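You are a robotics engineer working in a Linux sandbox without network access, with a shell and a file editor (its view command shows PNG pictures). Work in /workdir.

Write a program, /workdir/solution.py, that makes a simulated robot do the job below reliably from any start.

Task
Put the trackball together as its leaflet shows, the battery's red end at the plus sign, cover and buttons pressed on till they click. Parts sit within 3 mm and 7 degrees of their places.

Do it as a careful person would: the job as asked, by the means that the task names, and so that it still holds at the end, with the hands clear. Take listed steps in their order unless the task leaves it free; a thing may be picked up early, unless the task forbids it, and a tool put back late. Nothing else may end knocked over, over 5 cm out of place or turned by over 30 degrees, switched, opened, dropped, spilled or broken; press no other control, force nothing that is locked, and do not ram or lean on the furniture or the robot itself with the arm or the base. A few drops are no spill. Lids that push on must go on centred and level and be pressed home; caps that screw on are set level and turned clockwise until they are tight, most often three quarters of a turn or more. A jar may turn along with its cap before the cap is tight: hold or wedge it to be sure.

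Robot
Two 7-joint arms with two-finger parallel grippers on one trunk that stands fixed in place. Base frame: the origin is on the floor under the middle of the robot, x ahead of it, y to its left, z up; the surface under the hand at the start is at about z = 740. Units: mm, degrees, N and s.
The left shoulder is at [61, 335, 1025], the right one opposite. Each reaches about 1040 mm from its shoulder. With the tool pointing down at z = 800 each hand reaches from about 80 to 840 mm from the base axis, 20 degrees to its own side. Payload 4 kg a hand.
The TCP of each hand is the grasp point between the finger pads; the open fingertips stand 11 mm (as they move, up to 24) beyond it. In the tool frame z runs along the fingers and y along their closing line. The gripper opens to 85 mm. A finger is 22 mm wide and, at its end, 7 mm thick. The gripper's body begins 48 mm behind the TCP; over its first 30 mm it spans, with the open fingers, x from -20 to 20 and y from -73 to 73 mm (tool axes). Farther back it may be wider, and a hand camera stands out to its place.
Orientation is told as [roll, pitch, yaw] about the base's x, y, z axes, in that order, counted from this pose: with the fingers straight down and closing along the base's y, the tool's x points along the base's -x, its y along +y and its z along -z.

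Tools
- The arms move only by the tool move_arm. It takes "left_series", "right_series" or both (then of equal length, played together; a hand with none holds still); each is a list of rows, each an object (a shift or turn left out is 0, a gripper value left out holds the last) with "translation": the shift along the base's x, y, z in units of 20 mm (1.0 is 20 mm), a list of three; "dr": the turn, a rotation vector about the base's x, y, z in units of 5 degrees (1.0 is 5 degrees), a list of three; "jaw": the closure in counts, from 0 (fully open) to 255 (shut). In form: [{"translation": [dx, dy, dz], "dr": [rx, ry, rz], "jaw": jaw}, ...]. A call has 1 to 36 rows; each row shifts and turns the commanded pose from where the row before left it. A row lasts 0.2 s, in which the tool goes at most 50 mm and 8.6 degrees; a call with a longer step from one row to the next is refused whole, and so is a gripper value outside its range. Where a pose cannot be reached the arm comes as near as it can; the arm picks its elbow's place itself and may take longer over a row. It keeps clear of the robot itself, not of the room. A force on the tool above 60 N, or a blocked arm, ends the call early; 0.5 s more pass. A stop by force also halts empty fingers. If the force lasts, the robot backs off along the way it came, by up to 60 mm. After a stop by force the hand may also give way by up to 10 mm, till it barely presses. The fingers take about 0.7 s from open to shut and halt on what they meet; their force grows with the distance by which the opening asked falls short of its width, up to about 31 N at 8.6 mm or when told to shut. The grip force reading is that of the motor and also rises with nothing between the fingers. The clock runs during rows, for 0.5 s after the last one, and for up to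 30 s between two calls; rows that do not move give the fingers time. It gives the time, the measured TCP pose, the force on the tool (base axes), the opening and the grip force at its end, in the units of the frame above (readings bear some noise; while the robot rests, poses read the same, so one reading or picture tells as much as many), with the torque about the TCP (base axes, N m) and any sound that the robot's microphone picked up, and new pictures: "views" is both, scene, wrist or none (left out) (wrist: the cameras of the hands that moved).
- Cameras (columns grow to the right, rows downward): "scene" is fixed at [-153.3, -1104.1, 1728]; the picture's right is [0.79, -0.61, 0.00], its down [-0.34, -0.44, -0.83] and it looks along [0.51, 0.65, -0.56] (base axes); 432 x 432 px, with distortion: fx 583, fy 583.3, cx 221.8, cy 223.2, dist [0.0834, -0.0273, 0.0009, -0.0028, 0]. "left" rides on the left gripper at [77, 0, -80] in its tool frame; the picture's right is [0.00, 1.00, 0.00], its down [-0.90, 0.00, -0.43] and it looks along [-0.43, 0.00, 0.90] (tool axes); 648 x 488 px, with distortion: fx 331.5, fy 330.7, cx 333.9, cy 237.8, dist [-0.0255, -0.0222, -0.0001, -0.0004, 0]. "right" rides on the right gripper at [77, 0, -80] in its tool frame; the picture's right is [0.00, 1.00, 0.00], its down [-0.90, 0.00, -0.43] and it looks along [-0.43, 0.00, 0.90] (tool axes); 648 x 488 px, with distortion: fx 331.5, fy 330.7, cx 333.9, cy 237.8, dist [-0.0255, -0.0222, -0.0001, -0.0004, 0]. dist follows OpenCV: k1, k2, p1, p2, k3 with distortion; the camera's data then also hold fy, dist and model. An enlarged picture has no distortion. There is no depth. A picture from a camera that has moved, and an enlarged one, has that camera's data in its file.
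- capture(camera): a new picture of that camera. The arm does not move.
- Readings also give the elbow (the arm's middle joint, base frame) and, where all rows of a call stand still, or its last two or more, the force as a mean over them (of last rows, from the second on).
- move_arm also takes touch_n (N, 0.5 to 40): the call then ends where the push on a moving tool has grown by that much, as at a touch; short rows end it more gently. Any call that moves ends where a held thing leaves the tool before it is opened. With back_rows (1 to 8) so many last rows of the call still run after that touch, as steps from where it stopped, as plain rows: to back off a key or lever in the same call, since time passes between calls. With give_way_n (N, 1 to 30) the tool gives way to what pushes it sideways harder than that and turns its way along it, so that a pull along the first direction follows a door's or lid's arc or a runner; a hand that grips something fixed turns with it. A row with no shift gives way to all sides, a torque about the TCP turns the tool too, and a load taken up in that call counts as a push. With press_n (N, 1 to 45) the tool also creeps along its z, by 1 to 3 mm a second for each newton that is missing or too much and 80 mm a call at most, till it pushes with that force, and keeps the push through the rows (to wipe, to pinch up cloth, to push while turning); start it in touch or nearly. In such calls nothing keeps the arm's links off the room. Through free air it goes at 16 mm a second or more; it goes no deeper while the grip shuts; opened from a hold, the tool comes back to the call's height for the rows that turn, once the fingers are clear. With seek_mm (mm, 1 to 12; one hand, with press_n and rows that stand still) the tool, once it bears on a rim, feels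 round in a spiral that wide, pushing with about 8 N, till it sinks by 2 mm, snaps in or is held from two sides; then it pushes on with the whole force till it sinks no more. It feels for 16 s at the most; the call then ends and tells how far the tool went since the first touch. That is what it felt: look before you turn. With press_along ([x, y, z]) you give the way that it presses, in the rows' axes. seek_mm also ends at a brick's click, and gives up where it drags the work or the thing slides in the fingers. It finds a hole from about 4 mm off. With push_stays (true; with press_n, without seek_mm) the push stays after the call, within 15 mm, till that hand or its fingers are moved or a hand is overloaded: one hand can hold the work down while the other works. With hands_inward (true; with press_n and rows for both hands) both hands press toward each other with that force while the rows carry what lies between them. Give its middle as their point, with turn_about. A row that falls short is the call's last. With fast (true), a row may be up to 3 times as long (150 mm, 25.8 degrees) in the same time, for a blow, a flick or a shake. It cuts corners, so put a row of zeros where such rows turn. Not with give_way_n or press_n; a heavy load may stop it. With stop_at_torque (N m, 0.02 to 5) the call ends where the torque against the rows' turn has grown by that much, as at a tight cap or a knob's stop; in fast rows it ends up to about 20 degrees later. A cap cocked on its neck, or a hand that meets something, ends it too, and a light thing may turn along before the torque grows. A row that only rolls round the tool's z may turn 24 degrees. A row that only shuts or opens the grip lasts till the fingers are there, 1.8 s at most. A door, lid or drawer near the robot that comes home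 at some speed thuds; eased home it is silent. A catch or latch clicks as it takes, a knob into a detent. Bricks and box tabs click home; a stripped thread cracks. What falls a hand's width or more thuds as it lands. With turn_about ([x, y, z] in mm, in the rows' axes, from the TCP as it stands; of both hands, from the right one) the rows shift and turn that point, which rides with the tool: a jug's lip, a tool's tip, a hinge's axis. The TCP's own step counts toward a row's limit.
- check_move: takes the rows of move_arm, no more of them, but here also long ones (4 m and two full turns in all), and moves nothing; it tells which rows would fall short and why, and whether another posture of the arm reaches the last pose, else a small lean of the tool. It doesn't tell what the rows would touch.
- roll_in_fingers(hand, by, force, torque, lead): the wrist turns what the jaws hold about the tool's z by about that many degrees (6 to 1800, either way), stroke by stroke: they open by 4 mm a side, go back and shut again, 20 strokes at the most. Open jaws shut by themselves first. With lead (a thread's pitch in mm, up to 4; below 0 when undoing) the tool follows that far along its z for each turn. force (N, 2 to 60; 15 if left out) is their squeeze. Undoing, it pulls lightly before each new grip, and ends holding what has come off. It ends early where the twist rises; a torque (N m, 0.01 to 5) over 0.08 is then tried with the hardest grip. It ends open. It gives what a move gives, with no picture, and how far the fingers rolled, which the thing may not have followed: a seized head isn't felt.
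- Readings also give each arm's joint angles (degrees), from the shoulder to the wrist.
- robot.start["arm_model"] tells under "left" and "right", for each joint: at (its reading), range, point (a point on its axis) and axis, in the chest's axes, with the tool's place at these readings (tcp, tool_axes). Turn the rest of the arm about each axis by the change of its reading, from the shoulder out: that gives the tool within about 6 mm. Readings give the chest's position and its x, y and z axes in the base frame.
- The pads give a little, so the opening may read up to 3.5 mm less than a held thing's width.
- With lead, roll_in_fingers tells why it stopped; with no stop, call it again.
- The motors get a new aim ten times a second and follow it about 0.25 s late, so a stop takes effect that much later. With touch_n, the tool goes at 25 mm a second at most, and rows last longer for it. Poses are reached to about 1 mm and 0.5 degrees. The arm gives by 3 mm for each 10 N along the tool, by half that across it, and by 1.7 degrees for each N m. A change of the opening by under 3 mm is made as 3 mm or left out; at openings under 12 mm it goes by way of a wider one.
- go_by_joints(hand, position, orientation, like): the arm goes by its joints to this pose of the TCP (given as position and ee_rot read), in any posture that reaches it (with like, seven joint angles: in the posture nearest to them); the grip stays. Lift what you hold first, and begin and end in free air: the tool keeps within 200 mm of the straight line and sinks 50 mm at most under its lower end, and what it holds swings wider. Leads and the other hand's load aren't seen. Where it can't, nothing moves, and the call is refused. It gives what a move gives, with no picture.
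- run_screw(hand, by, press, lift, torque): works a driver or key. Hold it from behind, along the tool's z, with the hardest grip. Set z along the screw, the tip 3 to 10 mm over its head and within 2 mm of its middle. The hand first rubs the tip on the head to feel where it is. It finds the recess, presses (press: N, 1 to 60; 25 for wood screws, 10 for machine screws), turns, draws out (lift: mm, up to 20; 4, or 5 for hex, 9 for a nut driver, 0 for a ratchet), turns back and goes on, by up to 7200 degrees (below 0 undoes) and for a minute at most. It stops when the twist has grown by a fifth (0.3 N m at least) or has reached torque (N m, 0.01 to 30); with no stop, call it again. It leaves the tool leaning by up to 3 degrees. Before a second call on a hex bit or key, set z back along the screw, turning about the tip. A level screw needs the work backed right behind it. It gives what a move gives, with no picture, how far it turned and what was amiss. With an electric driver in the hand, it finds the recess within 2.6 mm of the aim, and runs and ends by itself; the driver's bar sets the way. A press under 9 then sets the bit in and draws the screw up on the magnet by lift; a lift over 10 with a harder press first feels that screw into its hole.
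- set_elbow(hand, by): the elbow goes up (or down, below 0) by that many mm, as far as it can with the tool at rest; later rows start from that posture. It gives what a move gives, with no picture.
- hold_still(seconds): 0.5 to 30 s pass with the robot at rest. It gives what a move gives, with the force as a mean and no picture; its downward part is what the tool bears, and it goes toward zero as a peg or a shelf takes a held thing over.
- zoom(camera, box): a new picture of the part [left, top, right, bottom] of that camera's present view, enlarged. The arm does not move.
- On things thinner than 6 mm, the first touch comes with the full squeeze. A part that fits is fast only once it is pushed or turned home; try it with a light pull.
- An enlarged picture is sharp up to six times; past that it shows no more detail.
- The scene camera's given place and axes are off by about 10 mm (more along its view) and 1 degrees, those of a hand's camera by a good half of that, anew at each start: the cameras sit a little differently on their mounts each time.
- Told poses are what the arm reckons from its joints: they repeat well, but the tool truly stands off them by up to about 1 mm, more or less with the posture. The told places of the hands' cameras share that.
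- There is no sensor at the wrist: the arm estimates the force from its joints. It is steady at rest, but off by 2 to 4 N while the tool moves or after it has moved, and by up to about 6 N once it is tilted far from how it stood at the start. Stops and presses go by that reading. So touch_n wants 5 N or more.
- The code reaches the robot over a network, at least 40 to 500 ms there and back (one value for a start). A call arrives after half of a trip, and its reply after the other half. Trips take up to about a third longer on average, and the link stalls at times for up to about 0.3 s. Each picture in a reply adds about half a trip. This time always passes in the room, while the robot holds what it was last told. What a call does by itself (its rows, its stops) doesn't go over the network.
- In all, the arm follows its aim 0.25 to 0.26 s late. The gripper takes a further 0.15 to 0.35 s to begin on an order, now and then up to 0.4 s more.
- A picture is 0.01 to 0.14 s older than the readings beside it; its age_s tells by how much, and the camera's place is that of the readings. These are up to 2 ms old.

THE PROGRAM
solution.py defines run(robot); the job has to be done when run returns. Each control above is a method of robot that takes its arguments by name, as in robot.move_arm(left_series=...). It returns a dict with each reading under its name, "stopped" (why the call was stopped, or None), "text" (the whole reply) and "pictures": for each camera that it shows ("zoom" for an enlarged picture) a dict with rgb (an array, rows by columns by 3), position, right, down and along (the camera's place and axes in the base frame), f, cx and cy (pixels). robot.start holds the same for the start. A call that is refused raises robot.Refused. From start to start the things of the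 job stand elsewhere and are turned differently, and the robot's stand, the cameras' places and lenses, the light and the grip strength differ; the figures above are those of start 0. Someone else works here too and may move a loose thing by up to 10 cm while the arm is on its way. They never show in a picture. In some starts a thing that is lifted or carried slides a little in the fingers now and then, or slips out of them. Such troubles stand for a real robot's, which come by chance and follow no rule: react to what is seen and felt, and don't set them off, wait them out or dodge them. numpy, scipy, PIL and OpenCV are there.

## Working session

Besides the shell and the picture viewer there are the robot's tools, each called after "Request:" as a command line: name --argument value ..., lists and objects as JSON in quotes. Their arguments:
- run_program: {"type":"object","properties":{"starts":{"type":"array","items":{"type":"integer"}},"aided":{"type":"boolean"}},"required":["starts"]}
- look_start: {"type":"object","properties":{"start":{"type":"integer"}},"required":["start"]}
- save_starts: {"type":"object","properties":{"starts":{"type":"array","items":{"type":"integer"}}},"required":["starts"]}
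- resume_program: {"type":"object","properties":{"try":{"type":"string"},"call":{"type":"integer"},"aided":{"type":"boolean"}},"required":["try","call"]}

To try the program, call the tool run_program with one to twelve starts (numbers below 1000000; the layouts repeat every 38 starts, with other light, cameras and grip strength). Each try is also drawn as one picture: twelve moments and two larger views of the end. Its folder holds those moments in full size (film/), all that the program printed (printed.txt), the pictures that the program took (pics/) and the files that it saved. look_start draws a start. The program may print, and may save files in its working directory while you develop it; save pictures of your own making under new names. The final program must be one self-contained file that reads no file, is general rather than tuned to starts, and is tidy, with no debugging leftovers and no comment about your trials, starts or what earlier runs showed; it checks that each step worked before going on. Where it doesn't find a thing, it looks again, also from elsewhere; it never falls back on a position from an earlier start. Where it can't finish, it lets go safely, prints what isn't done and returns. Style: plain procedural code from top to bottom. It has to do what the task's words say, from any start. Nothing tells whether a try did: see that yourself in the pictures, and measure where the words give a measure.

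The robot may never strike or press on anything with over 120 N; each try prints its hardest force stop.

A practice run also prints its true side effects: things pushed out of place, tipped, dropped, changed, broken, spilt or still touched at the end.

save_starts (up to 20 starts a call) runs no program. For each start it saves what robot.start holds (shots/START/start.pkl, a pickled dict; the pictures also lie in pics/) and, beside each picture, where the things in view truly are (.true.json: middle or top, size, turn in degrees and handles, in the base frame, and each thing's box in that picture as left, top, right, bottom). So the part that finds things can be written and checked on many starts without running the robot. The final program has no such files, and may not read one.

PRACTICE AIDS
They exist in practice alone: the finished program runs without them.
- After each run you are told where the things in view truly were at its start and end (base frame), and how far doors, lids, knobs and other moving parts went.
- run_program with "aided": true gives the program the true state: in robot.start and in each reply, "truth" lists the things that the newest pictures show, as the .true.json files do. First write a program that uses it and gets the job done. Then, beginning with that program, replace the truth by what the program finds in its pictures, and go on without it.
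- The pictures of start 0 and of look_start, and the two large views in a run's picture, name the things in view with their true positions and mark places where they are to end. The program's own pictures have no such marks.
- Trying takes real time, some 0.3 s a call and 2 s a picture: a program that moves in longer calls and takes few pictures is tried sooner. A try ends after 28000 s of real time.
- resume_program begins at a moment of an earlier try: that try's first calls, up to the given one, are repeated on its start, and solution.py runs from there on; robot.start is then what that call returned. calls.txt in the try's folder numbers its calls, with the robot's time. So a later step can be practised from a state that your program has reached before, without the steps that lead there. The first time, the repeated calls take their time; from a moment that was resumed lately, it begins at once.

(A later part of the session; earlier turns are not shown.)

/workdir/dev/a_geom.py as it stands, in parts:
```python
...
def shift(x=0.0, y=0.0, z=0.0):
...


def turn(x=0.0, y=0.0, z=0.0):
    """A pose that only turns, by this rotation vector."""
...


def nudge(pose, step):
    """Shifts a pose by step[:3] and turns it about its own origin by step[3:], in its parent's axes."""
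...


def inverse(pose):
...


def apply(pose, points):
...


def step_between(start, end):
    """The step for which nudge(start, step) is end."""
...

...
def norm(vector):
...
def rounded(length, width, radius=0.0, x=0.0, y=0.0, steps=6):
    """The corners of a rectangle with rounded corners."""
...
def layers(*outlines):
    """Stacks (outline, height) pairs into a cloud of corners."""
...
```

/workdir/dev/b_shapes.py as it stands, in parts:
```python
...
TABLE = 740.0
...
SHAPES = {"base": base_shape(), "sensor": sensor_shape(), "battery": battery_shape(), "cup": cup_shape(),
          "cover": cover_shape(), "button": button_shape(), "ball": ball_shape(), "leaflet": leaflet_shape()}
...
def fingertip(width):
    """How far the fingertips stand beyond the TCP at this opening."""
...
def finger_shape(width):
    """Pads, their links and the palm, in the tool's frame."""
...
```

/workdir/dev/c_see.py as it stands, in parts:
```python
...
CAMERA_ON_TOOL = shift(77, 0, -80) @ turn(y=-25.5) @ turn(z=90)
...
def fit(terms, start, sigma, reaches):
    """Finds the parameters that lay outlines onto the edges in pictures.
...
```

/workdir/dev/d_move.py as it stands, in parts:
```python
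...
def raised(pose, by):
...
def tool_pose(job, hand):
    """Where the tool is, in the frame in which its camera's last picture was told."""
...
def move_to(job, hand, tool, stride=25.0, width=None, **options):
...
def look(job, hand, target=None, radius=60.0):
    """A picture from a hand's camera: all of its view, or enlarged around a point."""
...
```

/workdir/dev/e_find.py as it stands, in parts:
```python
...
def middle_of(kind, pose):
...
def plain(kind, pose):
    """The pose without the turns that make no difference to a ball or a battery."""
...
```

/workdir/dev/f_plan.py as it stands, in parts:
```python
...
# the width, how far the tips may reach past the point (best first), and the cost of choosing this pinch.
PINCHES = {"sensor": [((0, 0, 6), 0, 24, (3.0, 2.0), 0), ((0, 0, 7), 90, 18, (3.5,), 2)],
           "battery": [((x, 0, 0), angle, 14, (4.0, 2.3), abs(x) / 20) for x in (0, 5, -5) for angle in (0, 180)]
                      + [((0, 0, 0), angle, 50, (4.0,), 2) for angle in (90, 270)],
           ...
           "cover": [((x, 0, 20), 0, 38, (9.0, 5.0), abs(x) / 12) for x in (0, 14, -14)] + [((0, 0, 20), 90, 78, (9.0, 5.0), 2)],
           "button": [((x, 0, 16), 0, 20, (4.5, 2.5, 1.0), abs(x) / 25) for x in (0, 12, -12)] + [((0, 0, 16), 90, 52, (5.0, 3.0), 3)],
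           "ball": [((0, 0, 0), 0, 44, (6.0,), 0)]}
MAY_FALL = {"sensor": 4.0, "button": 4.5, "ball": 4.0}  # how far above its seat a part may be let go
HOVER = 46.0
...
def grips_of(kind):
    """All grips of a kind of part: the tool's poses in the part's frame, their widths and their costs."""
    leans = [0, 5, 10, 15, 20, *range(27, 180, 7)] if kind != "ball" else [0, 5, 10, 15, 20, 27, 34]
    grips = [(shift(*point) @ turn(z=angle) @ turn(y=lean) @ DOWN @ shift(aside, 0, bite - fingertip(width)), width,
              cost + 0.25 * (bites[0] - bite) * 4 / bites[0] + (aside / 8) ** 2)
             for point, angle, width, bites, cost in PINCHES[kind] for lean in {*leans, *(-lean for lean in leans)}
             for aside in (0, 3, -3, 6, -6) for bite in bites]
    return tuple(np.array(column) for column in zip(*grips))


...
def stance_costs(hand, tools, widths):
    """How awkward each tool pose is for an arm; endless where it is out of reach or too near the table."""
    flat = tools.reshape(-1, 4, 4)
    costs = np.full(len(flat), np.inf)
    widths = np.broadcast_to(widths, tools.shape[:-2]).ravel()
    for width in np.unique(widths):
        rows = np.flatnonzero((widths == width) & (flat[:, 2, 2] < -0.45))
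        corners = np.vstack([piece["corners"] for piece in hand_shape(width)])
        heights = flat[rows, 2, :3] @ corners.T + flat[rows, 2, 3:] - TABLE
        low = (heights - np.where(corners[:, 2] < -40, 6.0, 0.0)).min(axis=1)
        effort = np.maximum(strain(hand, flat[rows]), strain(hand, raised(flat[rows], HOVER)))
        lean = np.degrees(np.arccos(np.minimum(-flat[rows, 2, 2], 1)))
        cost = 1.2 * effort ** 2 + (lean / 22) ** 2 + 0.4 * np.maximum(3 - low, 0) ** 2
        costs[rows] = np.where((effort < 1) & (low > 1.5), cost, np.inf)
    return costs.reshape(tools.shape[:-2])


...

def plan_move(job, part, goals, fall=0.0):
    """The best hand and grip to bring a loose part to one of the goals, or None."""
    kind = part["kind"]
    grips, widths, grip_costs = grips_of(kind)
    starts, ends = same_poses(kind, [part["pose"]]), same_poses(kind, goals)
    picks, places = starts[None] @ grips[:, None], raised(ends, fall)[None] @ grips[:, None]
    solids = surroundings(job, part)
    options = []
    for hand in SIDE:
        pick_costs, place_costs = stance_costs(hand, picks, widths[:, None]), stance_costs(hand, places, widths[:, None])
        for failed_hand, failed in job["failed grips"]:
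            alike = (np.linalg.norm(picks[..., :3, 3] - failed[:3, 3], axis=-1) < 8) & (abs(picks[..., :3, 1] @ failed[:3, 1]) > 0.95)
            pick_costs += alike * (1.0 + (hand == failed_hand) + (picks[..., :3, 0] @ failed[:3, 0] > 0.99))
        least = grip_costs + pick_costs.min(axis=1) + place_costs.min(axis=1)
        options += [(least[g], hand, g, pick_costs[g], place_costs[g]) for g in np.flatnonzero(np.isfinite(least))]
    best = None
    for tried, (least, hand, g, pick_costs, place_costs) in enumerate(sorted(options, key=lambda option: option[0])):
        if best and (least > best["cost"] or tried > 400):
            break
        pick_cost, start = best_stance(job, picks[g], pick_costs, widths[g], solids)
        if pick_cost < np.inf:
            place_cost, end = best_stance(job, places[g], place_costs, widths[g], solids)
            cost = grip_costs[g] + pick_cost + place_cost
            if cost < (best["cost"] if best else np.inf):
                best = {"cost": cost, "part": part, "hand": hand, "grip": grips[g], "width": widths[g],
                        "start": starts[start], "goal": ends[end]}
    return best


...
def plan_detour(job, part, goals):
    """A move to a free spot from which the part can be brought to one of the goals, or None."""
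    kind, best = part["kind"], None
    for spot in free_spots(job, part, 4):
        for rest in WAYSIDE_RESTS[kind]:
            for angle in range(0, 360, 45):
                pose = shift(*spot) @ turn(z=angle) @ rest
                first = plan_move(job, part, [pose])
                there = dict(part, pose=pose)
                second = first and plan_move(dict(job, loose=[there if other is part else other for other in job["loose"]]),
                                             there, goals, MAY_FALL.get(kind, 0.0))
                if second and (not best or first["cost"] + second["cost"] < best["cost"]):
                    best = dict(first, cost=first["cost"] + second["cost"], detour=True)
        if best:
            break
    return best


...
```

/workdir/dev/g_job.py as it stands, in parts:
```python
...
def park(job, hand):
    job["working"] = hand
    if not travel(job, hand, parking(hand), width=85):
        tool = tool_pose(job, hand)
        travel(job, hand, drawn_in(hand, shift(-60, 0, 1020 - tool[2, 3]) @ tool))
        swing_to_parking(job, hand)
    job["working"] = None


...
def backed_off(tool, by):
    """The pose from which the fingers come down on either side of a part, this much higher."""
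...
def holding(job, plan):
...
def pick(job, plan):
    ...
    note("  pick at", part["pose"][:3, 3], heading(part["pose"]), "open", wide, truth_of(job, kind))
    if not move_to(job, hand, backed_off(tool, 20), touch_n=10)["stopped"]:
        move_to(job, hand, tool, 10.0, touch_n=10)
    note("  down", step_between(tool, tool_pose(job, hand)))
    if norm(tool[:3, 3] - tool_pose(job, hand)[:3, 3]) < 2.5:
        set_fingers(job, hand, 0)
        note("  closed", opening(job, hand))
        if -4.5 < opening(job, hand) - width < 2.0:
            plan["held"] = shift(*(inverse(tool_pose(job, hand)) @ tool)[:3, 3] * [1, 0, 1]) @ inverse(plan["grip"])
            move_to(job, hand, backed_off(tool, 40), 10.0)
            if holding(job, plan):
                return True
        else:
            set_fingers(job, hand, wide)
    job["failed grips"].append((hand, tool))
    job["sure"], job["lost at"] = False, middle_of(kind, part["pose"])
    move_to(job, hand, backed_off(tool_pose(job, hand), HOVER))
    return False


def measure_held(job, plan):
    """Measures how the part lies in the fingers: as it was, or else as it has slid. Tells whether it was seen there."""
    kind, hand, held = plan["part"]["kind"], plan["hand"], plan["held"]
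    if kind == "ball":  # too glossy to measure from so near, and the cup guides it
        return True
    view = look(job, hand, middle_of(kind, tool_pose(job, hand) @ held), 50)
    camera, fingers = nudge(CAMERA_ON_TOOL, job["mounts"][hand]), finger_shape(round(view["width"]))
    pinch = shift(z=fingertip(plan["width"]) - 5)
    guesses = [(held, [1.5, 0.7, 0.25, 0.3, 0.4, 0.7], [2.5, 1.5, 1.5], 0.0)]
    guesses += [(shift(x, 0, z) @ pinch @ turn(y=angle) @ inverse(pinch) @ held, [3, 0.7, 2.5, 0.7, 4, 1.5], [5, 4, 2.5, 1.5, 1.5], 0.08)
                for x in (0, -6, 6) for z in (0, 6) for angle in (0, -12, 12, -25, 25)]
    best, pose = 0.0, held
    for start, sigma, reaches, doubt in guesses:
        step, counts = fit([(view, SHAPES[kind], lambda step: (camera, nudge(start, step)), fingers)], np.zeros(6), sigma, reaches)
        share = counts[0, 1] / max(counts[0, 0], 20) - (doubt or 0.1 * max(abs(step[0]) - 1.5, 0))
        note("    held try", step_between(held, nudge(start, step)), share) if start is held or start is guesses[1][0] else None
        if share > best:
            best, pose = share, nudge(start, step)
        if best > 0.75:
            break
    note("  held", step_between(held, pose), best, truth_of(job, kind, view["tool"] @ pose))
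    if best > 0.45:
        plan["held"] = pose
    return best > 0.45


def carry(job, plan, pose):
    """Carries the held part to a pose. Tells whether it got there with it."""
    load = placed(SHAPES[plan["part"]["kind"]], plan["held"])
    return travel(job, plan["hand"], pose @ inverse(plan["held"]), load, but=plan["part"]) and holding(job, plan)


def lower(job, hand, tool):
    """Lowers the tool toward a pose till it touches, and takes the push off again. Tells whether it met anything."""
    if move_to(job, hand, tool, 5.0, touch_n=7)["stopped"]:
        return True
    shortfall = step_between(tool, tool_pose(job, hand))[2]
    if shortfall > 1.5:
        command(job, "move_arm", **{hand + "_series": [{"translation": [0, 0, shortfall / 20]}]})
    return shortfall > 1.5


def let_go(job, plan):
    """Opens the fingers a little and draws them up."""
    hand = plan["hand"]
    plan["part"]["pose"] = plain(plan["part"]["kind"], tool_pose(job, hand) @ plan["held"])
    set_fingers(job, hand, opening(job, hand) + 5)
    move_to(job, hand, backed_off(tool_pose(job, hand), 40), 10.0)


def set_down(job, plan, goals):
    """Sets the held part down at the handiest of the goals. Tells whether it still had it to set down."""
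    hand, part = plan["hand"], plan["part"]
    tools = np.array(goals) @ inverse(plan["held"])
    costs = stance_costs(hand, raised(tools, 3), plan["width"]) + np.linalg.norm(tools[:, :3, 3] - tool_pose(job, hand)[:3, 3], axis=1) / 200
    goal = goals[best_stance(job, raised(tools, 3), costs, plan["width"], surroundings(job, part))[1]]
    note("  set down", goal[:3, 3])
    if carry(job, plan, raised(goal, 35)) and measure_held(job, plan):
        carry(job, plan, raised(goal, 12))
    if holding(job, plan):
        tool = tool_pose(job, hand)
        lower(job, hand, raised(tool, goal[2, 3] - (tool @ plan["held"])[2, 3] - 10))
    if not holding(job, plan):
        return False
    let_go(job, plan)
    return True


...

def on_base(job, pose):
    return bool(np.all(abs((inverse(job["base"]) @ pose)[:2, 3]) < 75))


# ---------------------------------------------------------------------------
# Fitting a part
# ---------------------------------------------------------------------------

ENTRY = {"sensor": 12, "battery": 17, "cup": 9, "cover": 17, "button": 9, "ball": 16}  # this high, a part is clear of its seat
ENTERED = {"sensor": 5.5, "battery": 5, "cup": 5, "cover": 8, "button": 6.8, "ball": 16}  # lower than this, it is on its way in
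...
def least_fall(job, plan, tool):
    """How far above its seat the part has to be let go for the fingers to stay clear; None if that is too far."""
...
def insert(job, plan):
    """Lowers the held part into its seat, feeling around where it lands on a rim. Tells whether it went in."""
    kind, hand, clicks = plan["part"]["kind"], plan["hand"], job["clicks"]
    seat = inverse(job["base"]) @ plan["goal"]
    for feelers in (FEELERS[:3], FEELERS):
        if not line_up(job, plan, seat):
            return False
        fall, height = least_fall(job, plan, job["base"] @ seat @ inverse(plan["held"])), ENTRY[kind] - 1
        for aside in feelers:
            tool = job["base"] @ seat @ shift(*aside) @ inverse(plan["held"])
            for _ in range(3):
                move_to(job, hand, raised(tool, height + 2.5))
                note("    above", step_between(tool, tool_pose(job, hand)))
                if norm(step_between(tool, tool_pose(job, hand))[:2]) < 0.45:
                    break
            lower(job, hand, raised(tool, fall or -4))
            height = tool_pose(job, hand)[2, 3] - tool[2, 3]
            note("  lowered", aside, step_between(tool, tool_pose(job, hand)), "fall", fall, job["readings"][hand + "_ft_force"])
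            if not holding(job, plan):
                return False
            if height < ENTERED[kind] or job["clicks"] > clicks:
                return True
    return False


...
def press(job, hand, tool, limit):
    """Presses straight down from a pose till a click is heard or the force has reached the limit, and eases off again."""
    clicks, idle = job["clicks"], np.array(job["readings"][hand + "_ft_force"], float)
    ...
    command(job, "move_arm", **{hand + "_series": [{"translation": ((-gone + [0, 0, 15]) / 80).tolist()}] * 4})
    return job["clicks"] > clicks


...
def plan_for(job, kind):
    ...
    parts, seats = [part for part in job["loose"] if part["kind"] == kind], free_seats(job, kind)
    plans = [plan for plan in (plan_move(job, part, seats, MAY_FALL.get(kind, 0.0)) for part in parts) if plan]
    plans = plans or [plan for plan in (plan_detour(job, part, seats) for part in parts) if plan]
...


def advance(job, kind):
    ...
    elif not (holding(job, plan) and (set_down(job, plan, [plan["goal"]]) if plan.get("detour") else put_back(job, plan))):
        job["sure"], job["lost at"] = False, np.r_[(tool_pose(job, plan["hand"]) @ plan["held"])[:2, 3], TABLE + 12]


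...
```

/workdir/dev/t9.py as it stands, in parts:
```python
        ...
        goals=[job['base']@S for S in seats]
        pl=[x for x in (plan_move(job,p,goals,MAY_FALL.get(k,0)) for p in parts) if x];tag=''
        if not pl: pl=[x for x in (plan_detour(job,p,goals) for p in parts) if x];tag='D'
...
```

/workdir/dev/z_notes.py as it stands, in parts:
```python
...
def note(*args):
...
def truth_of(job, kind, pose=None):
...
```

```bash
cd /workdir/runs && for s in 22 5 10; do echo == $s; grep -E "TRUE|left the|PLAN" 023_start$s/notes.txt | cut -c1-110 | sed 's/  */ /g'; done; grep STEP 023_start5/notes.txt | cut -c12-170| sed 's/  */ /g'
```

```text
== 22
 64.5 v13 PLAN cover left 38 [56.29 -0. -0. ]
 86.5 v16 TRUE closed cover [ 1.38 -0.18 22.34] tilt 0 yaw 0 w 38.20
 89.4 v17 TRUE lifted cover [ 1.11 0.16 22.66] tilt 0 yaw 0 w 38.20
 91.8 v18 TRUE carried cover [ 0.53 -0.29 22.15] tilt 1 yaw 0 w 38.20
 94.2 v19 TRUE carried cover [ 1.4 -0.1 22.01] tilt 0 yaw 0 w 38.20
 96.4 v20 TRUE carried cover [ 1.56 0.04 22.43] tilt 1 yaw 0 w 38.20
 98.8 v21 TRUE carried cover [ 1.22 -0.16 21.84] tilt 0 yaw 0 w 38.20
 107.8 v22 PLAN button left 20 [3.32 0. 0.01]
 120.0 v25 TRUE closed button [ 0.4 -0.78 24.95] tilt 0 yaw -90 w 20.20
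 122.2 v26 TRUE lifted button [ 0.6 -0.48 24.73] tilt 1 yaw -90 w 20.20
 124.7 v27 TRUE carried button [-0.15 -0.42 25.42] tilt 1 yaw -90 w 20.20
 127.6 v28 TRUE carried button [ 0.26 -0.32 24.61] tilt 1 yaw -90 w 20.20
 130.5 v29 TRUE carried button [ 0.28 -0.54 24.72] tilt 1 yaw -90 w 20.20
 132.7 v30 TRUE carried button [ 0.06 0.04 24.73] tilt 1 yaw -90 w 20.20
 144.9 v31 PLAN cup left 52 [-150.25 0. 0. ]
 158.4 v34 TRUE closed cup [-1.16 -0.13 16.76] tilt 0 yaw -19 w 51.10
 161.0 v35 TRUE lifted cup [-0.88 -0.1 17.03] tilt 1 yaw -19 w 51.10
 163.5 v36 TRUE carried cup [-0.71 0.04 17.04] tilt 1 yaw -19 w 51.10
 165.7 v37 TRUE carried cup [-0.7 0.64 15.98] tilt 0 yaw -19 w 51.10
 168.0 v38 TRUE carried cup [-0.61 0.33 16.5 ] tilt 0 yaw -19 w 51.10
 170.3 v39 TRUE carried cup [-0.4 0.55 16.16] tilt 1 yaw -20 w 51.10
 179.9 v40 PLAN sensor left 24 [82.78 -0. -0. ]
 193.5 v43 TRUE closed sensor [ 0.05 -0.22 22.94] tilt 0 yaw -180 w 24.10
 195.9 v44 TRUE lifted sensor [ 0.48 -0.2 22.81] tilt 1 yaw -180 w 24.10
 198.5 v45 TRUE carried sensor [ 0.36 0.57 22.15] tilt 0 yaw -180 w 24.10
 200.7 v46 TRUE carried sensor [-0.22 -0. 22.63] tilt 0 yaw -180 w 24.10
 203.0 v47 TRUE carried sensor [ 0.12 -0.17 22.97] tilt 1 yaw -180 w 24.10
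 205.2 v48 TRUE carried sensor [ 0.28 -0.14 22.44] tilt 0 yaw -180 w 24.10
 214.6 v49 PLAN battery left 14 [168.93 -0.01 0. ]
 227.1 v52 TRUE closed battery [ 0.32 0.62 20.95] tilt 1 yaw -180 w 14.00
 229.2 v53 TRUE lifted battery [ 0.26 0.66 20.97] tilt 1 yaw -180 w 14.00
 231.6 v54 TRUE carried battery [-0.31 0.08 21.27] tilt 1 yaw -180 w 14.00
 233.8 v55 TRUE carried battery [ 0.53 0.06 20.57] tilt 1 yaw 180 w 14.00
 236.2 v56 TRUE carried battery [ 0.6 0.74 20.37] tilt 1 yaw 180 w 14.00
 238.4 v57 TRUE carried battery [ 0.66 0.96 20.63] tilt 1 yaw -180 w 14.00
 251.7 v58 PLAN button left 20 [119.97 0.1 0.13]
 263.9 v61 TRUE closed button [ 1.44 0.52 24.09] tilt 1 yaw -90 w 20.20
 266.3 v62 TRUE lifted button [ 0.46 0.77 24.22] tilt 1 yaw -90 w 20.20
 268.7 v63 TRUE carried button [ 0.75 0.09 23.44] tilt 1 yaw -90 w 20.20
 270.9 v64 TRUE carried button [ 0.56 -0.27 24.19] tilt 1 yaw -90 w 20.20
 273.0 v65 TRUE carried button [ 1.13 0.07 23.89] tilt 1 yaw -90 w 20.20
 275.3 v66 TRUE carried button [ 0.74 0.42 23.62] tilt 1 yaw -90 w 20.20
 284.7 v67 PLAN cover left 38 [56.1 -0.37 0.01]
 296.7 v70 TRUE closed cover [ 0.77 0.07 21.55] tilt 0 yaw 0 w 38.20
 299.8 v71 TRUE lifted cover [ 0.28 -0.15 21.88] tilt 0 yaw 0 w 38.20
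 302.2 v72 TRUE carried cover [ 0. -0.69 21.15] tilt 1 yaw 0 w 38.20
 304.5 v73 TRUE carried cover [ 0.64 -0.16 21.83] tilt 0 yaw 0 w 38.20
 306.7 v74 TRUE carried cover [ 0.14 0.36 21.94] tilt 1 yaw 0 w 38.20
 308.9 v75 TRUE carried cover [ 0.24 -0.05 21.37] tilt 0 yaw 0 w 38.20
== 5
 64.0 v14 PLAN cover left 38 [97.38 0. 0. ]
 85.0 v17 TRUE closed cover [ 0.65 -0.3 22.82] tilt 0 yaw 180 w 37.90
 87.3 v18 TRUE lifted cover [ 0.7 -0.23 22.75] tilt 0 yaw -180 w 37.90
 89.7 v19 TRUE carried cover [ 0.42 0.34 22.91] tilt 0 yaw 180 w 37.90
 92.0 v20 TRUE carried cover [ 0.23 -0.25 22.46] tilt 0 yaw 180 w 37.90
 94.1 v21 TRUE carried cover [ 0.26 0.31 22.7 ] tilt 0 yaw 180 w 37.90
 96.3 v22 TRUE carried cover [-0.12 -0.22 22.54] tilt 1 yaw 180 w 37.90
 105.4 v23 PLAN button right 20 [-23.86 -0. 0. ]
 127.7 v26 TRUE closed button [-4. -0.4 25.7] tilt 1 yaw -89 w 19.90
 130.0 v27 TRUE lifted button [-3.51 -0.04 26.02] tilt 1 yaw -89 w 19.90
 132.3 v28 TRUE carried button [-3.69 -1.12 25.52] tilt 1 yaw -90 w 19.90
 134.6 v29 TRUE carried button [-3.12 -0.43 25.67] tilt 1 yaw -90 w 19.90
 136.8 v30 TRUE carried button [-3.34 -0.71 26.15] tilt 1 yaw -90 w 19.90
 139.0 v31 TRUE carried button [-3.5 -1.15 25.82] tilt 1 yaw -90 w 19.90
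 149.4 v32 PLAN cup left 52 [-76.04 -0. 0. ]
 174.1 v35 TRUE closed cup [ 0.46 0.37 16.82] tilt 0 yaw -107 w 50.90
 176.2 v36 TRUE lifted cup [-0.13 -0.28 16.6 ] tilt 0 yaw -107 w 50.90
 178.6 v37 TRUE carried cup [ 0.6 0.11 15.99] tilt 1 yaw -107 w 50.90
 180.8 v38 TRUE carried cup [-0.11 -0.44 16.71] tilt 0 yaw -107 w 50.90
 182.9 v39 TRUE carried cup [ 0.63 0.33 16.02] tilt 0 yaw -107 w 50.90
 185.1 v40 TRUE carried cup [-0.37 -0.18 16.22] tilt 0 yaw -107 w 50.90
 194.3 v41 PLAN sensor left 24 [130.3 0. 0. ]
 207.9 v44 TRUE closed sensor [ 0.14 0.08 21.82] tilt 0 yaw -1 w 24.00
 210.3 v45 TRUE lifted sensor [ 0.42 0.63 21.4 ] tilt 0 yaw -1 w 24.00
 212.8 v46 TRUE carried sensor [ 0.93 0.49 22.01] tilt 0 yaw 0 w 24.00
 215.1 v47 TRUE carried sensor [ 0.01 0.69 22.09] tilt 0 yaw 0 w 24.00
 217.3 v48 TRUE carried sensor [ 0.34 0.7 22.09] tilt 0 yaw -1 w 24.00
 219.5 v49 TRUE carried sensor [ 0.51 0.65 21.71] tilt 0 yaw -1 w 24.00
 228.7 v50 PLAN battery left 14 [-140.63 -0. 0. ]
 241.1 v53 TRUE closed battery [-1. 1.15 21.32] tilt 1 yaw 0 w 13.90
 243.3 v54 TRUE lifted battery [-1.07 0.64 21.57] tilt 1 yaw 0 w 13.90
 245.9 v55 TRUE carried battery [-1.38 0.22 21.35] tilt 1 yaw 0 w 13.90
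 248.1 v56 TRUE carried battery [-1.2 0.81 21.34] tilt 1 yaw 0 w 13.90
 250.4 v57 TRUE carried battery [-0.99 -0.17 21.22] tilt 1 yaw 0 w 13.90
 252.5 v58 TRUE carried battery [-0.99 1.04 21.06] tilt 2 yaw 0 w 13.90
 261.7 v59 PLAN button left 20 [150.05 0.04 0.03]
 275.1 v62 TRUE closed button [ 0.32 0.48 24.54] tilt 0 yaw 90 w 19.90
 277.2 v63 TRUE lifted button [ 0.34 0.81 24.58] tilt 1 yaw 90 w 19.90
 279.6 v64 TRUE carried button [ 0.18 0.8 24.7 ] tilt 0 yaw 90 w 19.90
 281.9 v65 TRUE carried button [ 0.11 0.57 24.75] tilt 1 yaw 90 w 19.90
 284.4 v66 TRUE carried button [ 0.03 0.61 24.46] tilt 0 yaw 90 w 19.90
 286.6 v67 TRUE carried button [ 0.07 0.11 25.43] tilt 1 yaw 90 w 19.90
 296.0 v68 PLAN cover left 38 [97.03 -0.32 -0.18]
 307.9 v71 TRUE closed cover [-0.19 0.2 22.7 ] tilt 0 yaw 180 w 37.90
 310.0 v72 TRUE lifted cover [-0.14 -0.06 22.49] tilt 0 yaw -180 w 37.90
 312.3 v73 TRUE carried cover [ 0.05 0.06 22.15] tilt 1 yaw 180 w 37.90
 314.4 v74 TRUE carried cover [ 0.34 0.13 22.29] tilt 0 yaw -180 w 37.90
 316.7 v75 TRUE carried cover [-0.22 0.23 22.47] tilt 1 yaw 180 w 37.90
 318.9 v76 TRUE carried cover [-0.18 0.55 22.75] tilt 0 yaw -180 w 37.90
== 10
 67.5 v13 PLAN cover left 38 [-125.16 0. 0. ]
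 88.0 v16 TRUE closed cover [-2.73 -0.68 21.98] tilt 0 yaw 0 w 38.10
 90.2 v17 TRUE lifted cover [-2.3 -0.74 21.88] tilt 1 yaw 0 w 38.10
 92.9 v18 TRUE carried cover [-2.71 0.25 24.63] tilt 1 yaw 0 w 38.10
 95.2 v19 TRUE carried cover [-2.93 -0.26 25.37] tilt 1 yaw 0 w 38.10
 97.6 v20 TRUE carried cover [-2.83 -0.21 24.85] tilt 1 yaw 0 w 38.10
 99.9 v21 TRUE carried cover [-2.12 -0.38 25.29] tilt 1 yaw 0 w 38.10
 113.2 v22 PLAN button left 52 [ 30.32 -42. -0. ]
 126.5 v25 TRUE closed button [ 2.33 0.21 18.95] tilt 90 yaw 176 w 51.80
 128.9 v26 TRUE lifted button [ 2.62 0.59 18.66] tilt 90 yaw 164 w 51.80
 131.4 v27 TRUE carried button [ 2.45 -0.22 18.89] tilt 90 yaw 93 w 51.80
 133.7 v28 TRUE carried button [ 2.56 0.97 18.61] tilt 90 yaw -66 w 51.80
 136.2 v29 TRUE carried button [ 2.56 0.74 18.6 ] tilt 90 yaw -61 w 51.80
 138.4 v30 TRUE carried button [ 2.88 0.67 18.95] tilt 90 yaw -163 w 51.80
 148.2 v31 PLAN cup left 52 [-149.79 0. -0. ]
 164.8 v34 TRUE closed cup [ 0.66 -0.14 16.39] tilt 0 yaw 134 w 50.60
 167.3 v35 TRUE lifted cup [-0.06 -0.2 16.24] tilt 0 yaw 135 w 50.60
 169.8 v36 TRUE carried cup [ 0.19 -0.42 15.71] tilt 0 yaw 135 w 50.60
 172.1 v37 TRUE carried cup [-0.13 -0.21 16.66] tilt 0 yaw 135 w 50.60
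 174.5 v38 TRUE carried cup [ 0.56 -0.61 16.56] tilt 0 yaw 135 w 50.60
 176.8 v39 TRUE carried cup [ 0.33 0.15 15.79] tilt 0 yaw 135 w 50.60
 186.1 v40 PLAN sensor left 24 [138.19 0. 0. ]
 197.9 v43 TRUE closed sensor [-0.34 0.17 22.75] tilt 0 yaw 0 w 24.00
 200.2 v44 TRUE lifted sensor [-0.49 0.1 23.1 ] tilt 0 yaw 0 w 24.00
 202.8 v45 TRUE carried sensor [-0.33 0.25 22.72] tilt 0 yaw 0 w 24.00
 205.1 v46 TRUE carried sensor [-0.64 0.18 22.5 ] tilt 0 yaw 0 w 24.00
 207.4 v47 TRUE carried sensor [-0.79 -0.27 23.14] tilt 0 yaw 0 w 24.00
 209.9 v48 TRUE carried sensor [-0.78 0.22 22.99] tilt 0 yaw 0 w 24.00
 219.4 v49 PLAN battery left 14 [118.45 0. -0. ]
 231.1 v52 TRUE closed battery [-0.65 0.44 20.47] tilt 1 yaw 0 w 14.10
 233.6 v53 TRUE lifted battery [-0.45 0.6 20.41] tilt 0 yaw 0 w 14.10
 236.1 v54 TRUE carried battery [-0.08 0.15 20.29] tilt 1 yaw 0 w 14.10
 238.4 v55 TRUE carried battery [-0.51 0.51 20.96] tilt 1 yaw 0 w 14.10
 240.8 v56 TRUE carried battery [-0.23 -0.05 20.24] tilt 1 yaw 0 w 14.10
 243.1 v57 TRUE carried battery [-0.87 0.26 20.41] tilt 1 yaw 0 w 14.10
 252.9 v58 PLAN button left 52 [-149.14 48.94 0.05]
 267.5 v61 TRUE closed button [-2.54 0.02 20.13] tilt 90 yaw -109 w 51.80
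 269.8 v62 TRUE lifted button [-3.07 -0.28 20.29] tilt 89 yaw 170 w 51.80
 272.2 v63 TRUE carried button [-3.28 -0.72 20.04] tilt 89 yaw 168 w 51.80
 274.7 v64 TRUE carried button [-2.38 -0.1 19.53] tilt 90 yaw -101 w 51.80
 276.9 v65 TRUE carried button [-3.19 -0.5 20.01] tilt 90 yaw 163 w 51.80
 279.4 v66 TRUE carried button [-2.81 -0.75 19.99] tilt 90 yaw 163 w 51.80
 294.9 v67 PLAN cover left 38 [90.15 -0.15 -0.13]
 307.0 v70 TRUE closed cover [-0.1 0.42 22.28] tilt 0 yaw 0 w 38.10
 309.5 v71 TRUE lifted cover [-0.85 0.3 21.86] tilt 0 yaw 0 w 38.10
 312.0 v72 TRUE carried cover [-0.62 0.35 21.76] tilt 1 yaw 0 w 38.10
 314.4 v73 TRUE carried cover [-0.99 -0.06 22.23] tilt 0 yaw 0 w 38.10
 316.7 v74 TRUE carried cover [-0.44 0.08 21.76] tilt 0 yaw 0 w 38.10
 319.1 v75 TRUE carried cover [-0.89 -0.08 22.68] tilt 1 yaw 0 w 38.10
STEP [ 0. 0. -5.] [-0.7 0. 0.7] [ 0.1 0.2 59.9] [ 12.9 49.2 -20.2 69.9 16.7 63.8 86.1]
STEP [ 0. 0. -5.] [-0.5 0. 0.1] [ 0.1 0.2 59.9] [ 13. 49.6 -20.1 70.2 16.8 63.1 86. ]
STEP [ 0. 0. -5.] [-0.1 -0.3 0.4] [ 0.1 0.2 59.9] [ 13. 49.9 -20. 70.4 16.9 62.5 85.9]
STEP [0.4 0. 0. ] [-0.7 -0.3 0.3] [ 0.1 0.2 59.9] [ 13. 49.9 -20. 70.5 16.9 62.5 85.9]
STEP [0.4 0. 0. ] [-1.1 -0.3 0.3] [ 0.1 0.2 59.9] [ 13. 49.9 -20. 70.5 16.9 62.5 85.9]
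STEP [0.4 0. 0. ] [-0.4 0. 0.2] [ 0.1 0.2 59.9] [ 12.9 50.1 -20. 70.2 16.9 62.7 86. ]
STEP [0.4 0. 0. ] [-0.7 0. 0.5] [ 0.1 0.2 59.9] [ 13. 50.1 -20. 70.2 16.9 62.7 86. ]
STEP [-0.4 0. 0. ] [-0.4 0. 0.4] [ 0.1 0.2 59.9] [ 13. 50.1 -20. 70.2 16.9 62.7 86. ]
STEP [-0.4 0. 0. ] [0.1 0. 0.4] [ 0.1 0.2 59.9] [ 13. 50.1 -20. 70.2 16.9 62.7 86. ]
STEP [-0.4 0. 0. ] [-0.7 -0.3 0.8] [ 0.1 0.2 59.9] [ 13. 49.9 -20. 70.5 16.9 62.5 85.9]
STEP [-0.4 0. 0. ] [-0.4 -0.3 0.6] [ 0.1 0.2 59.9] [ 13. 49.9 -20. 70.5 16.9 62.5 85.9]
STEP [0. 0.4 0. ] [-0.3 -0.7 0.6] [ 0.1 0.2 59.9] [ 13. 49.9 -20. 70.5 16.9 62.5 85.9]
STEP [0. 0.4 0. ] [-0.7 0.7 0.6] [ 0.1 0.2 59.9] [ 12.8 49.8 -20. 70.7 16.9 62.4 86. ]
STEP [0. 0.4 0. ] [-0.7 0.2 0.6] [ 0.1 0.2 59.9] [ 12.8 49.8 -20. 70.7 16.9 62.4 86. ]
STEP [0. 0.4 0. ] [-0.7 -0.2 0.5] [ 0.1 0.2 59.9] [ 12.8 49.8 -20. 70.7 16.9 62.4 86. ]
STEP [ 0. -0.4 0. ] [-0.7 0.1 0.6] [ 0.1 0.2 59.9] [ 12.8 49.8 -20. 70.7 16.9 62.4 86. ]
STEP [ 0. -0.4 0. ] [-0.7 0.5 0.6] [ 0.1 0.2 59.9] [ 12.8 49.8 -20. 70.7 16.9 62.4 86. ]
STEP [ 0. -0.4 0. ] [-0.2 0. 0.6] [ 0.1 0.2 60. ] [ 12.9 49.9 -20. 70.5 16.9 62.5 85.9]
STEP [ 0. -0.4 0. ] [-0.4 -0.1 0.3] [ 0.1 0.2 59.9] [ 13. 49.9 -20. 70.5 16.9 62.5 85.9]
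STEP [0. 0. 0.] [-0.4 -0.1 0.4] [ 0.1 0.2 59.9] [ 13. 49.9 -20. 70.5 16.9 62.5 85.9]
STEP [0. 0. 0.] [-0.4 -0.1 0.4] [ 0.1 0.2 59.9] [ 13. 49.9 -20. 70.5 16.9 62.5 85.9]
STEP [ 0. 0. -3.] [-0.6 0.2 -0.1] [ 0.2 0.2 59.9] [ 13. 50.2 -19.9 70.6 17. 62.2 85.8]
STEP [ 0. 0. -3.] [-0.4 -0. -0.2] [ 0.1 0.2 59.9] [ 13. 50.4 -19.9 70.8 17.1 61.8 85.8]
STEP [ 0. 0. -3.] [-0.3 -0.1 0. ] [ 0.1 0.2 59.9] [ 13. 50.6 -19.8 71. 17.2 61.4 85.7]
STEP [0. 0. 3.] [-0.6 -0. 0.4] [ 0.1 0.2 59.9] [ 13. 50.3 -19.9 70.9 17.1 61.7 85.8]
STEP [0. 0. 3.] [-0.5 0.2 1.1] [ 0.1 0.2 59.9] [ 12.9 50. -20. 70.8 17. 62.1 85.8]
STEP [0. 0. 3.] [-0.4 -0. 0.8] [ 0.1 0.2 59.9] [ 12.9 49.9 -20. 70.5 17. 62.5 85.9]
STEP [ 0. 0. -3.] [-0.9 0.2 0.5] [ 0.2 0.2 59.9] [ 12.9 50.1 -20. 70.7 17. 62.2 85.8]
STEP [ 0.5 0. -3. ] [-0.8 -0.1 0.4] [ 0.1 0.2 59.9] [ 13. 50.4 -19.9 70.8 17.1 61.8 85.8]
STEP [-0.5 0. -3. ] [-0.7 0.4 -0.2] [ 0.1 0.2 59.9] [ 12.9 50.6 -19.9 71.2 17.2 61.3 85.7]
STEP [ 0. 0.5 -3. ] [-0.7 -0.4 0. ] [ 0.1 0.2 59.9] [ 13. 50.8 -19.8 71.2 17.3 61. 85.6]
STEP [ 0. -0.5 -3. ] [-0.4 -0.1 0. ] [ 0.1 0.2 59.9] [ 13. 51. -19.8 71.3 17.3 60.7 85.6]
STEP [ 0. 0. -3.] [-0.5 0.1 0.2] [ 0.1 0.2 59.9] [ 13. 51.3 -19.7 71.5 17.4 60.3 85.5]
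STEP [ 0. 0. -3.] [-0.3 -0. -0.1] [ 0.1 0.2 59.9] [ 13.1 51.5 -19.7 71.6 17.5 59.9 85.5]
```

```bash
cd /workdir/dev && cp -r /workdir/dev /tmp/dev_bak2 && python3 - <<'EOF'
import re
def sub(f,a,b,n=1):
    s=open(f).read(); assert s.count(a)>=1,(f,a); open(f,'w').write(s.replace(a,b) if n==0 else s.replace(a,b,n))
# deeper bites
sub('f_plan.py','((0, 0, 6), 0, 24, (3.0, 2.0), 0), ((0, 0, 7), 90, 18, (3.5,), 2)','((0, 0, 6), 0, 24, (4.7, 3.0, 2.0), 0), ((0, 0, 7), 90, 18, (3.5,), 2)')
sub('f_plan.py','angle, 14, (4.0, 2.3), abs(x) / 20)','angle, 14, (5.7, 4.0, 2.3), abs(x) / 10)')
sub('f_plan.py','((0, 0, 0), 0, 44, (6.0,), 0)','((0, 0, 0), 0, 44, (10.0, 6.0), 0)')
sub('f_plan.py','(4.5, 2.5, 1.0), abs(x) / 25)','(4.5, 2.5, 1.0), abs(x) / 10)')
sub('f_plan.py','"button": 4.5, "ball": 4.0}','"button": 4.5, "ball": 7.0}')
sub('f_plan.py','cost + 0.25 * (bites[0] - bite) * 4 / bites[0] + (aside / 8) ** 2','cost + 2 * (bites[0] - bite) / bites[0] + (aside / 8) ** 2')
sub('f_plan.py',''' + 0.4 * np.maximum(3 - low, 0) ** 2
        costs[rows] = np.where((effort < 1) & (low > 1.5), cost, np.inf)''','''
        costs[rows] = np.where((effort < 1) & (low > 1.0), cost, np.inf)''')
sub('f_plan.py','''def plan_move(job, part, goals, fall=0.0):
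    """The best hand and grip to bring a loose part to one of the goals, or None."""
    kind = part["kind"]
''','''def on_base(job, pose):
    return bool(np.all(abs((inverse(job["base"]) @ pose)[:2, 3]) < 75))


def plan_move(job, part, goals):
    """The best hand and grip to bring a loose part to one of the goals, or None."""
    kind, seated = part["kind"], on_base(job, goals[0])
    fall = MAY_FALL.get(kind, 0.0) * seated
''')
sub('f_plan.py','''        for failed_hand, failed in job["failed grips"]:''','''        place_costs[seated & (places[..., 2, 0] < -0.57)] = np.inf  # the camera would hang too low to see the seat
        for failed_hand, failed in job["failed grips"]:''')
sub('f_plan.py','''there, goals, MAY_FALL.get(kind, 0.0))''','''there, goals)''')
sub('g_job.py','plan_move(job, part, seats, MAY_FALL.get(kind, 0.0))','plan_move(job, part, seats)')
sub('g_job.py','''def on_base(job, pose):
    return bool(np.all(abs((inverse(job["base"]) @ pose)[:2, 3]) < 75))


''','')
sub('t9.py','plan_move(job,p,goals,MAY_FALL.get(k,0))','plan_move(job,p,goals)')
sub('t9.py','    return job\n','''    borne=[*apply(job["base"], layers((rounded(110, 118), 0))), *(part["pose"][:3, 3] for part in job["loose"])]
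    job["work area"]=cv2.convexHull(np.float32(borne)[:, :2].copy())
    return job
''')
s=open('g_job.py').read()
a=s.index('def measure_held');b=s.index('def carry')
s=s[:a]+'''def fit_held(job, plan, view, start, sigma, reaches):
    """Lays the held part onto a view, with sigma across, along the closing line and downward. Gives its pose and share."""
    kind, camera = plan["part"]["kind"], nudge(CAMERA_ON_TOOL, job["mounts"][plan["hand"]])
    down = plan["down"] - view["tool"][2, :3]
    frame = shift(z=fingertip(plan["width"]) - 5) @ turn(y=math.degrees(math.atan2(down[0], down[2])))

    def pose_at(step):
        return frame @ nudge(shift(), step) @ inverse(frame) @ start

    pieces = [piece for piece in SHAPES[kind] if piece["tone"] != "dark" or kind == "sensor"]
    step, counts = fit([(view, pieces, lambda step: (camera, pose_at(step)), finger_shape(round(view["width"])))],
                       np.zeros(6), sigma, reaches)
    return pose_at(step), counts[0, 1] / max(counts[0, 0], 20)


def look_at_held(job, plan):
    return look(job, plan["hand"], middle_of(plan["part"]["kind"], tool_pose(job, plan["hand"]) @ plan["held"]), 50)


def measure_grip(job, plan):
    """Measures how a part that has just been pinched, and still rests where it was, lies between the fingers."""
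    plan["down"] = -tool_pose(job, plan["hand"])[2, :3]
    if plan["part"]["kind"] != "ball":  # too glossy to measure from so near, and the cup guides it
        view = look_at_held(job, plan)
        pose, share = fit_held(job, plan, view, plan["held"], [1.5, 0.7, 0.25, 0.3, 0.4, 0.7], [2.5, 1.5, 1.5])
        note("  grip", step_between(plan["held"], pose), share, truth_of(job, plan["part"]["kind"], view["tool"] @ pose))
        if share > 0.5:
            plan["held"] = pose


def measure_held(job, plan):
    """Measures how far the held part has sunk and turned in the fingers. Tells whether it was seen there."""
    if plan["part"]["kind"] == "ball":
        return True
    view, held = look_at_held(job, plan), plan["held"]
    pose, share = fit_held(job, plan, view, held, [0.3, 0.3, 3, 0.2, 0.3, 0.4], [5, 3, 2, 1.5, 1.5])
    note("    held first", step_between(held, pose), share)
    if share < 0.5 or norm(step_between(held, pose)[:3]) > 1.0:
        pinch = shift(z=fingertip(plan["width"]) - 5)
        for sunk, angle in [(sunk, angle) for angle in (0, -10, 10, -22, 22) for sunk in (2, 7)]:
            start = shift(*(sunk * plan["down"])) @ pinch @ turn(y=angle) @ inverse(pinch) @ held
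            other, other_share = fit_held(job, plan, view, start, [0.7, 0.3, 3, 0.3, 5, 0.5], [4, 2.5, 1.5, 1.5, 1.5])
            if other_share > share + (0.06 if angle or sunk > 2 else -0.02):
                pose, share = other, other_share
    note("  held", step_between(held, pose), share, truth_of(job, plan["part"]["kind"], view["tool"] @ pose))
    if share > 0.45 and norm(step_between(held, pose)[:3]) > 0.7:
        plan["held"] = pose
    return share > 0.45


'''+s[b:]
s=s.replace('''@ inverse(plan["grip"])
            move_to(job, hand, backed_off(tool, 40), 10.0)''','''@ inverse(plan["grip"])
            measure_grip(job, plan)
            move_to(job, hand, backed_off(tool, 40), 10.0)''')
a=s.index('def lower');b=s.index('def let_go')
s=s[:a]+'''def held_pose(job, plan):
    return tool_pose(job, plan["hand"]) @ plan["held"]


def shift_held(job, plan, point, stride=25.0, **options):
    """Shifts the held part to a point without turning it."""
    tool = shift(*(point - held_pose(job, plan)[:3, 3])) @ tool_pose(job, plan["hand"])
    return move_to(job, plan["hand"], tool, stride, **options)


def lower(job, plan, point):
    """Lowers the held part toward a point till it touches, and takes the push off again."""
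    if not shift_held(job, plan, point, 5.0, touch_n=7)["stopped"]:
        shortfall = held_pose(job, plan)[2, 3] - point[2]
        if shortfall > 1.5:
            shift_held(job, plan, held_pose(job, plan)[:3, 3] + [0, 0, shortfall])


'''+s[b:]
s=s.replace('''plain(plan["part"]["kind"], tool_pose(job, hand) @ plan["held"])''','''plain(plan["part"]["kind"], held_pose(job, plan))''')
s=s.replace('''        tool = tool_pose(job, hand)
        lower(job, hand, raised(tool, goal[2, 3] - (tool @ plan["held"])[2, 3] - 10))''','''        lower(job, plan, np.r_[held_pose(job, plan)[:2, 3], goal[2, 3] - 10])''')
s=s.replace('''look(job, plan["hand"], middle_of(plan["part"]["kind"], tool_pose(job, plan["hand"]) @ plan["held"]), 50)''','''look(job, plan["hand"], middle_of(plan["part"]["kind"], held_pose(job, plan)), 50)''')
s=s.replace('''np.r_[(tool_pose(job, plan["hand"]) @ plan["held"])[:2, 3], TABLE + 12]''','''np.r_[held_pose(job, plan)[:2, 3], TABLE + 12]''')
a=s.index('        fall, height = least_fall');b=s.index('            if not holding(job, plan):\n                return False\n            if height')
s=s[:a]+'''        goal = job["base"] @ seat
        fall, height = least_fall(job, plan, goal @ inverse(plan["held"])), ENTRY[kind] + 1
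        if norm(step_between(held_pose(job, plan), goal)[3:]) > 0.8:
            move_to(job, hand, raised(goal, ENTRY[kind] + 3) @ inverse(plan["held"]))
        for aside in feelers:
            point = apply(goal, [*aside, 0])
            shift_held(job, plan, point + [0, 0, height + 0.5])
            note("    above", step_between(goal, held_pose(job, plan)))
            lower(job, plan, point + [0, 0, fall or -4])
            height = held_pose(job, plan)[2, 3] - goal[2, 3] + 2
            note("  lowered", aside, inverse(goal)[:3, :3] @ step_between(goal, held_pose(job, plan))[:3], "fall", fall, job["readings"][hand + "_ft_force"])
'''+s[b:]
s=s.replace('if height < ENTERED[kind] or','if height - 2 < ENTERED[kind] or')
open('g_job.py','w').write(s)
EOF
sed -n '/^def insert/,/^def pressing_pose/p' g_job.py
```

```text
def insert(job, plan):
    """Lowers the held part into its seat, feeling around where it lands on a rim. Tells whether it went in."""
    kind, hand, clicks = plan["part"]["kind"], plan["hand"], job["clicks"]
    seat = inverse(job["base"]) @ plan["goal"]
    for feelers in (FEELERS[:3], FEELERS):
        if not line_up(job, plan, seat):
            return False
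        goal = job["base"] @ seat
        fall, height = least_fall(job, plan, goal @ inverse(plan["held"])), ENTRY[kind] + 1
        if norm(step_between(held_pose(job, plan), goal)[3:]) > 0.8:
            move_to(job, hand, raised(goal, ENTRY[kind] + 3) @ inverse(plan["held"]))
        for aside in feelers:
            point = apply(goal, [*aside, 0])
            shift_held(job, plan, point + [0, 0, height + 0.5])
            note("    above", step_between(goal, held_pose(job, plan)))
            lower(job, plan, point + [0, 0, fall or -4])
            height = held_pose(job, plan)[2, 3] - goal[2, 3] + 2
            note("  lowered", aside, inverse(goal)[:3, :3] @ step_between(goal, held_pose(job, plan))[:3], "fall", fall, job["readings"][hand + "_ft_force"])
            if not holding(job, plan):
                return False
            if height - 2 < ENTERED[kind] or job["clicks"] > clicks:
                return True
    return False


def pressing_pose(job, hand, part, along):
```

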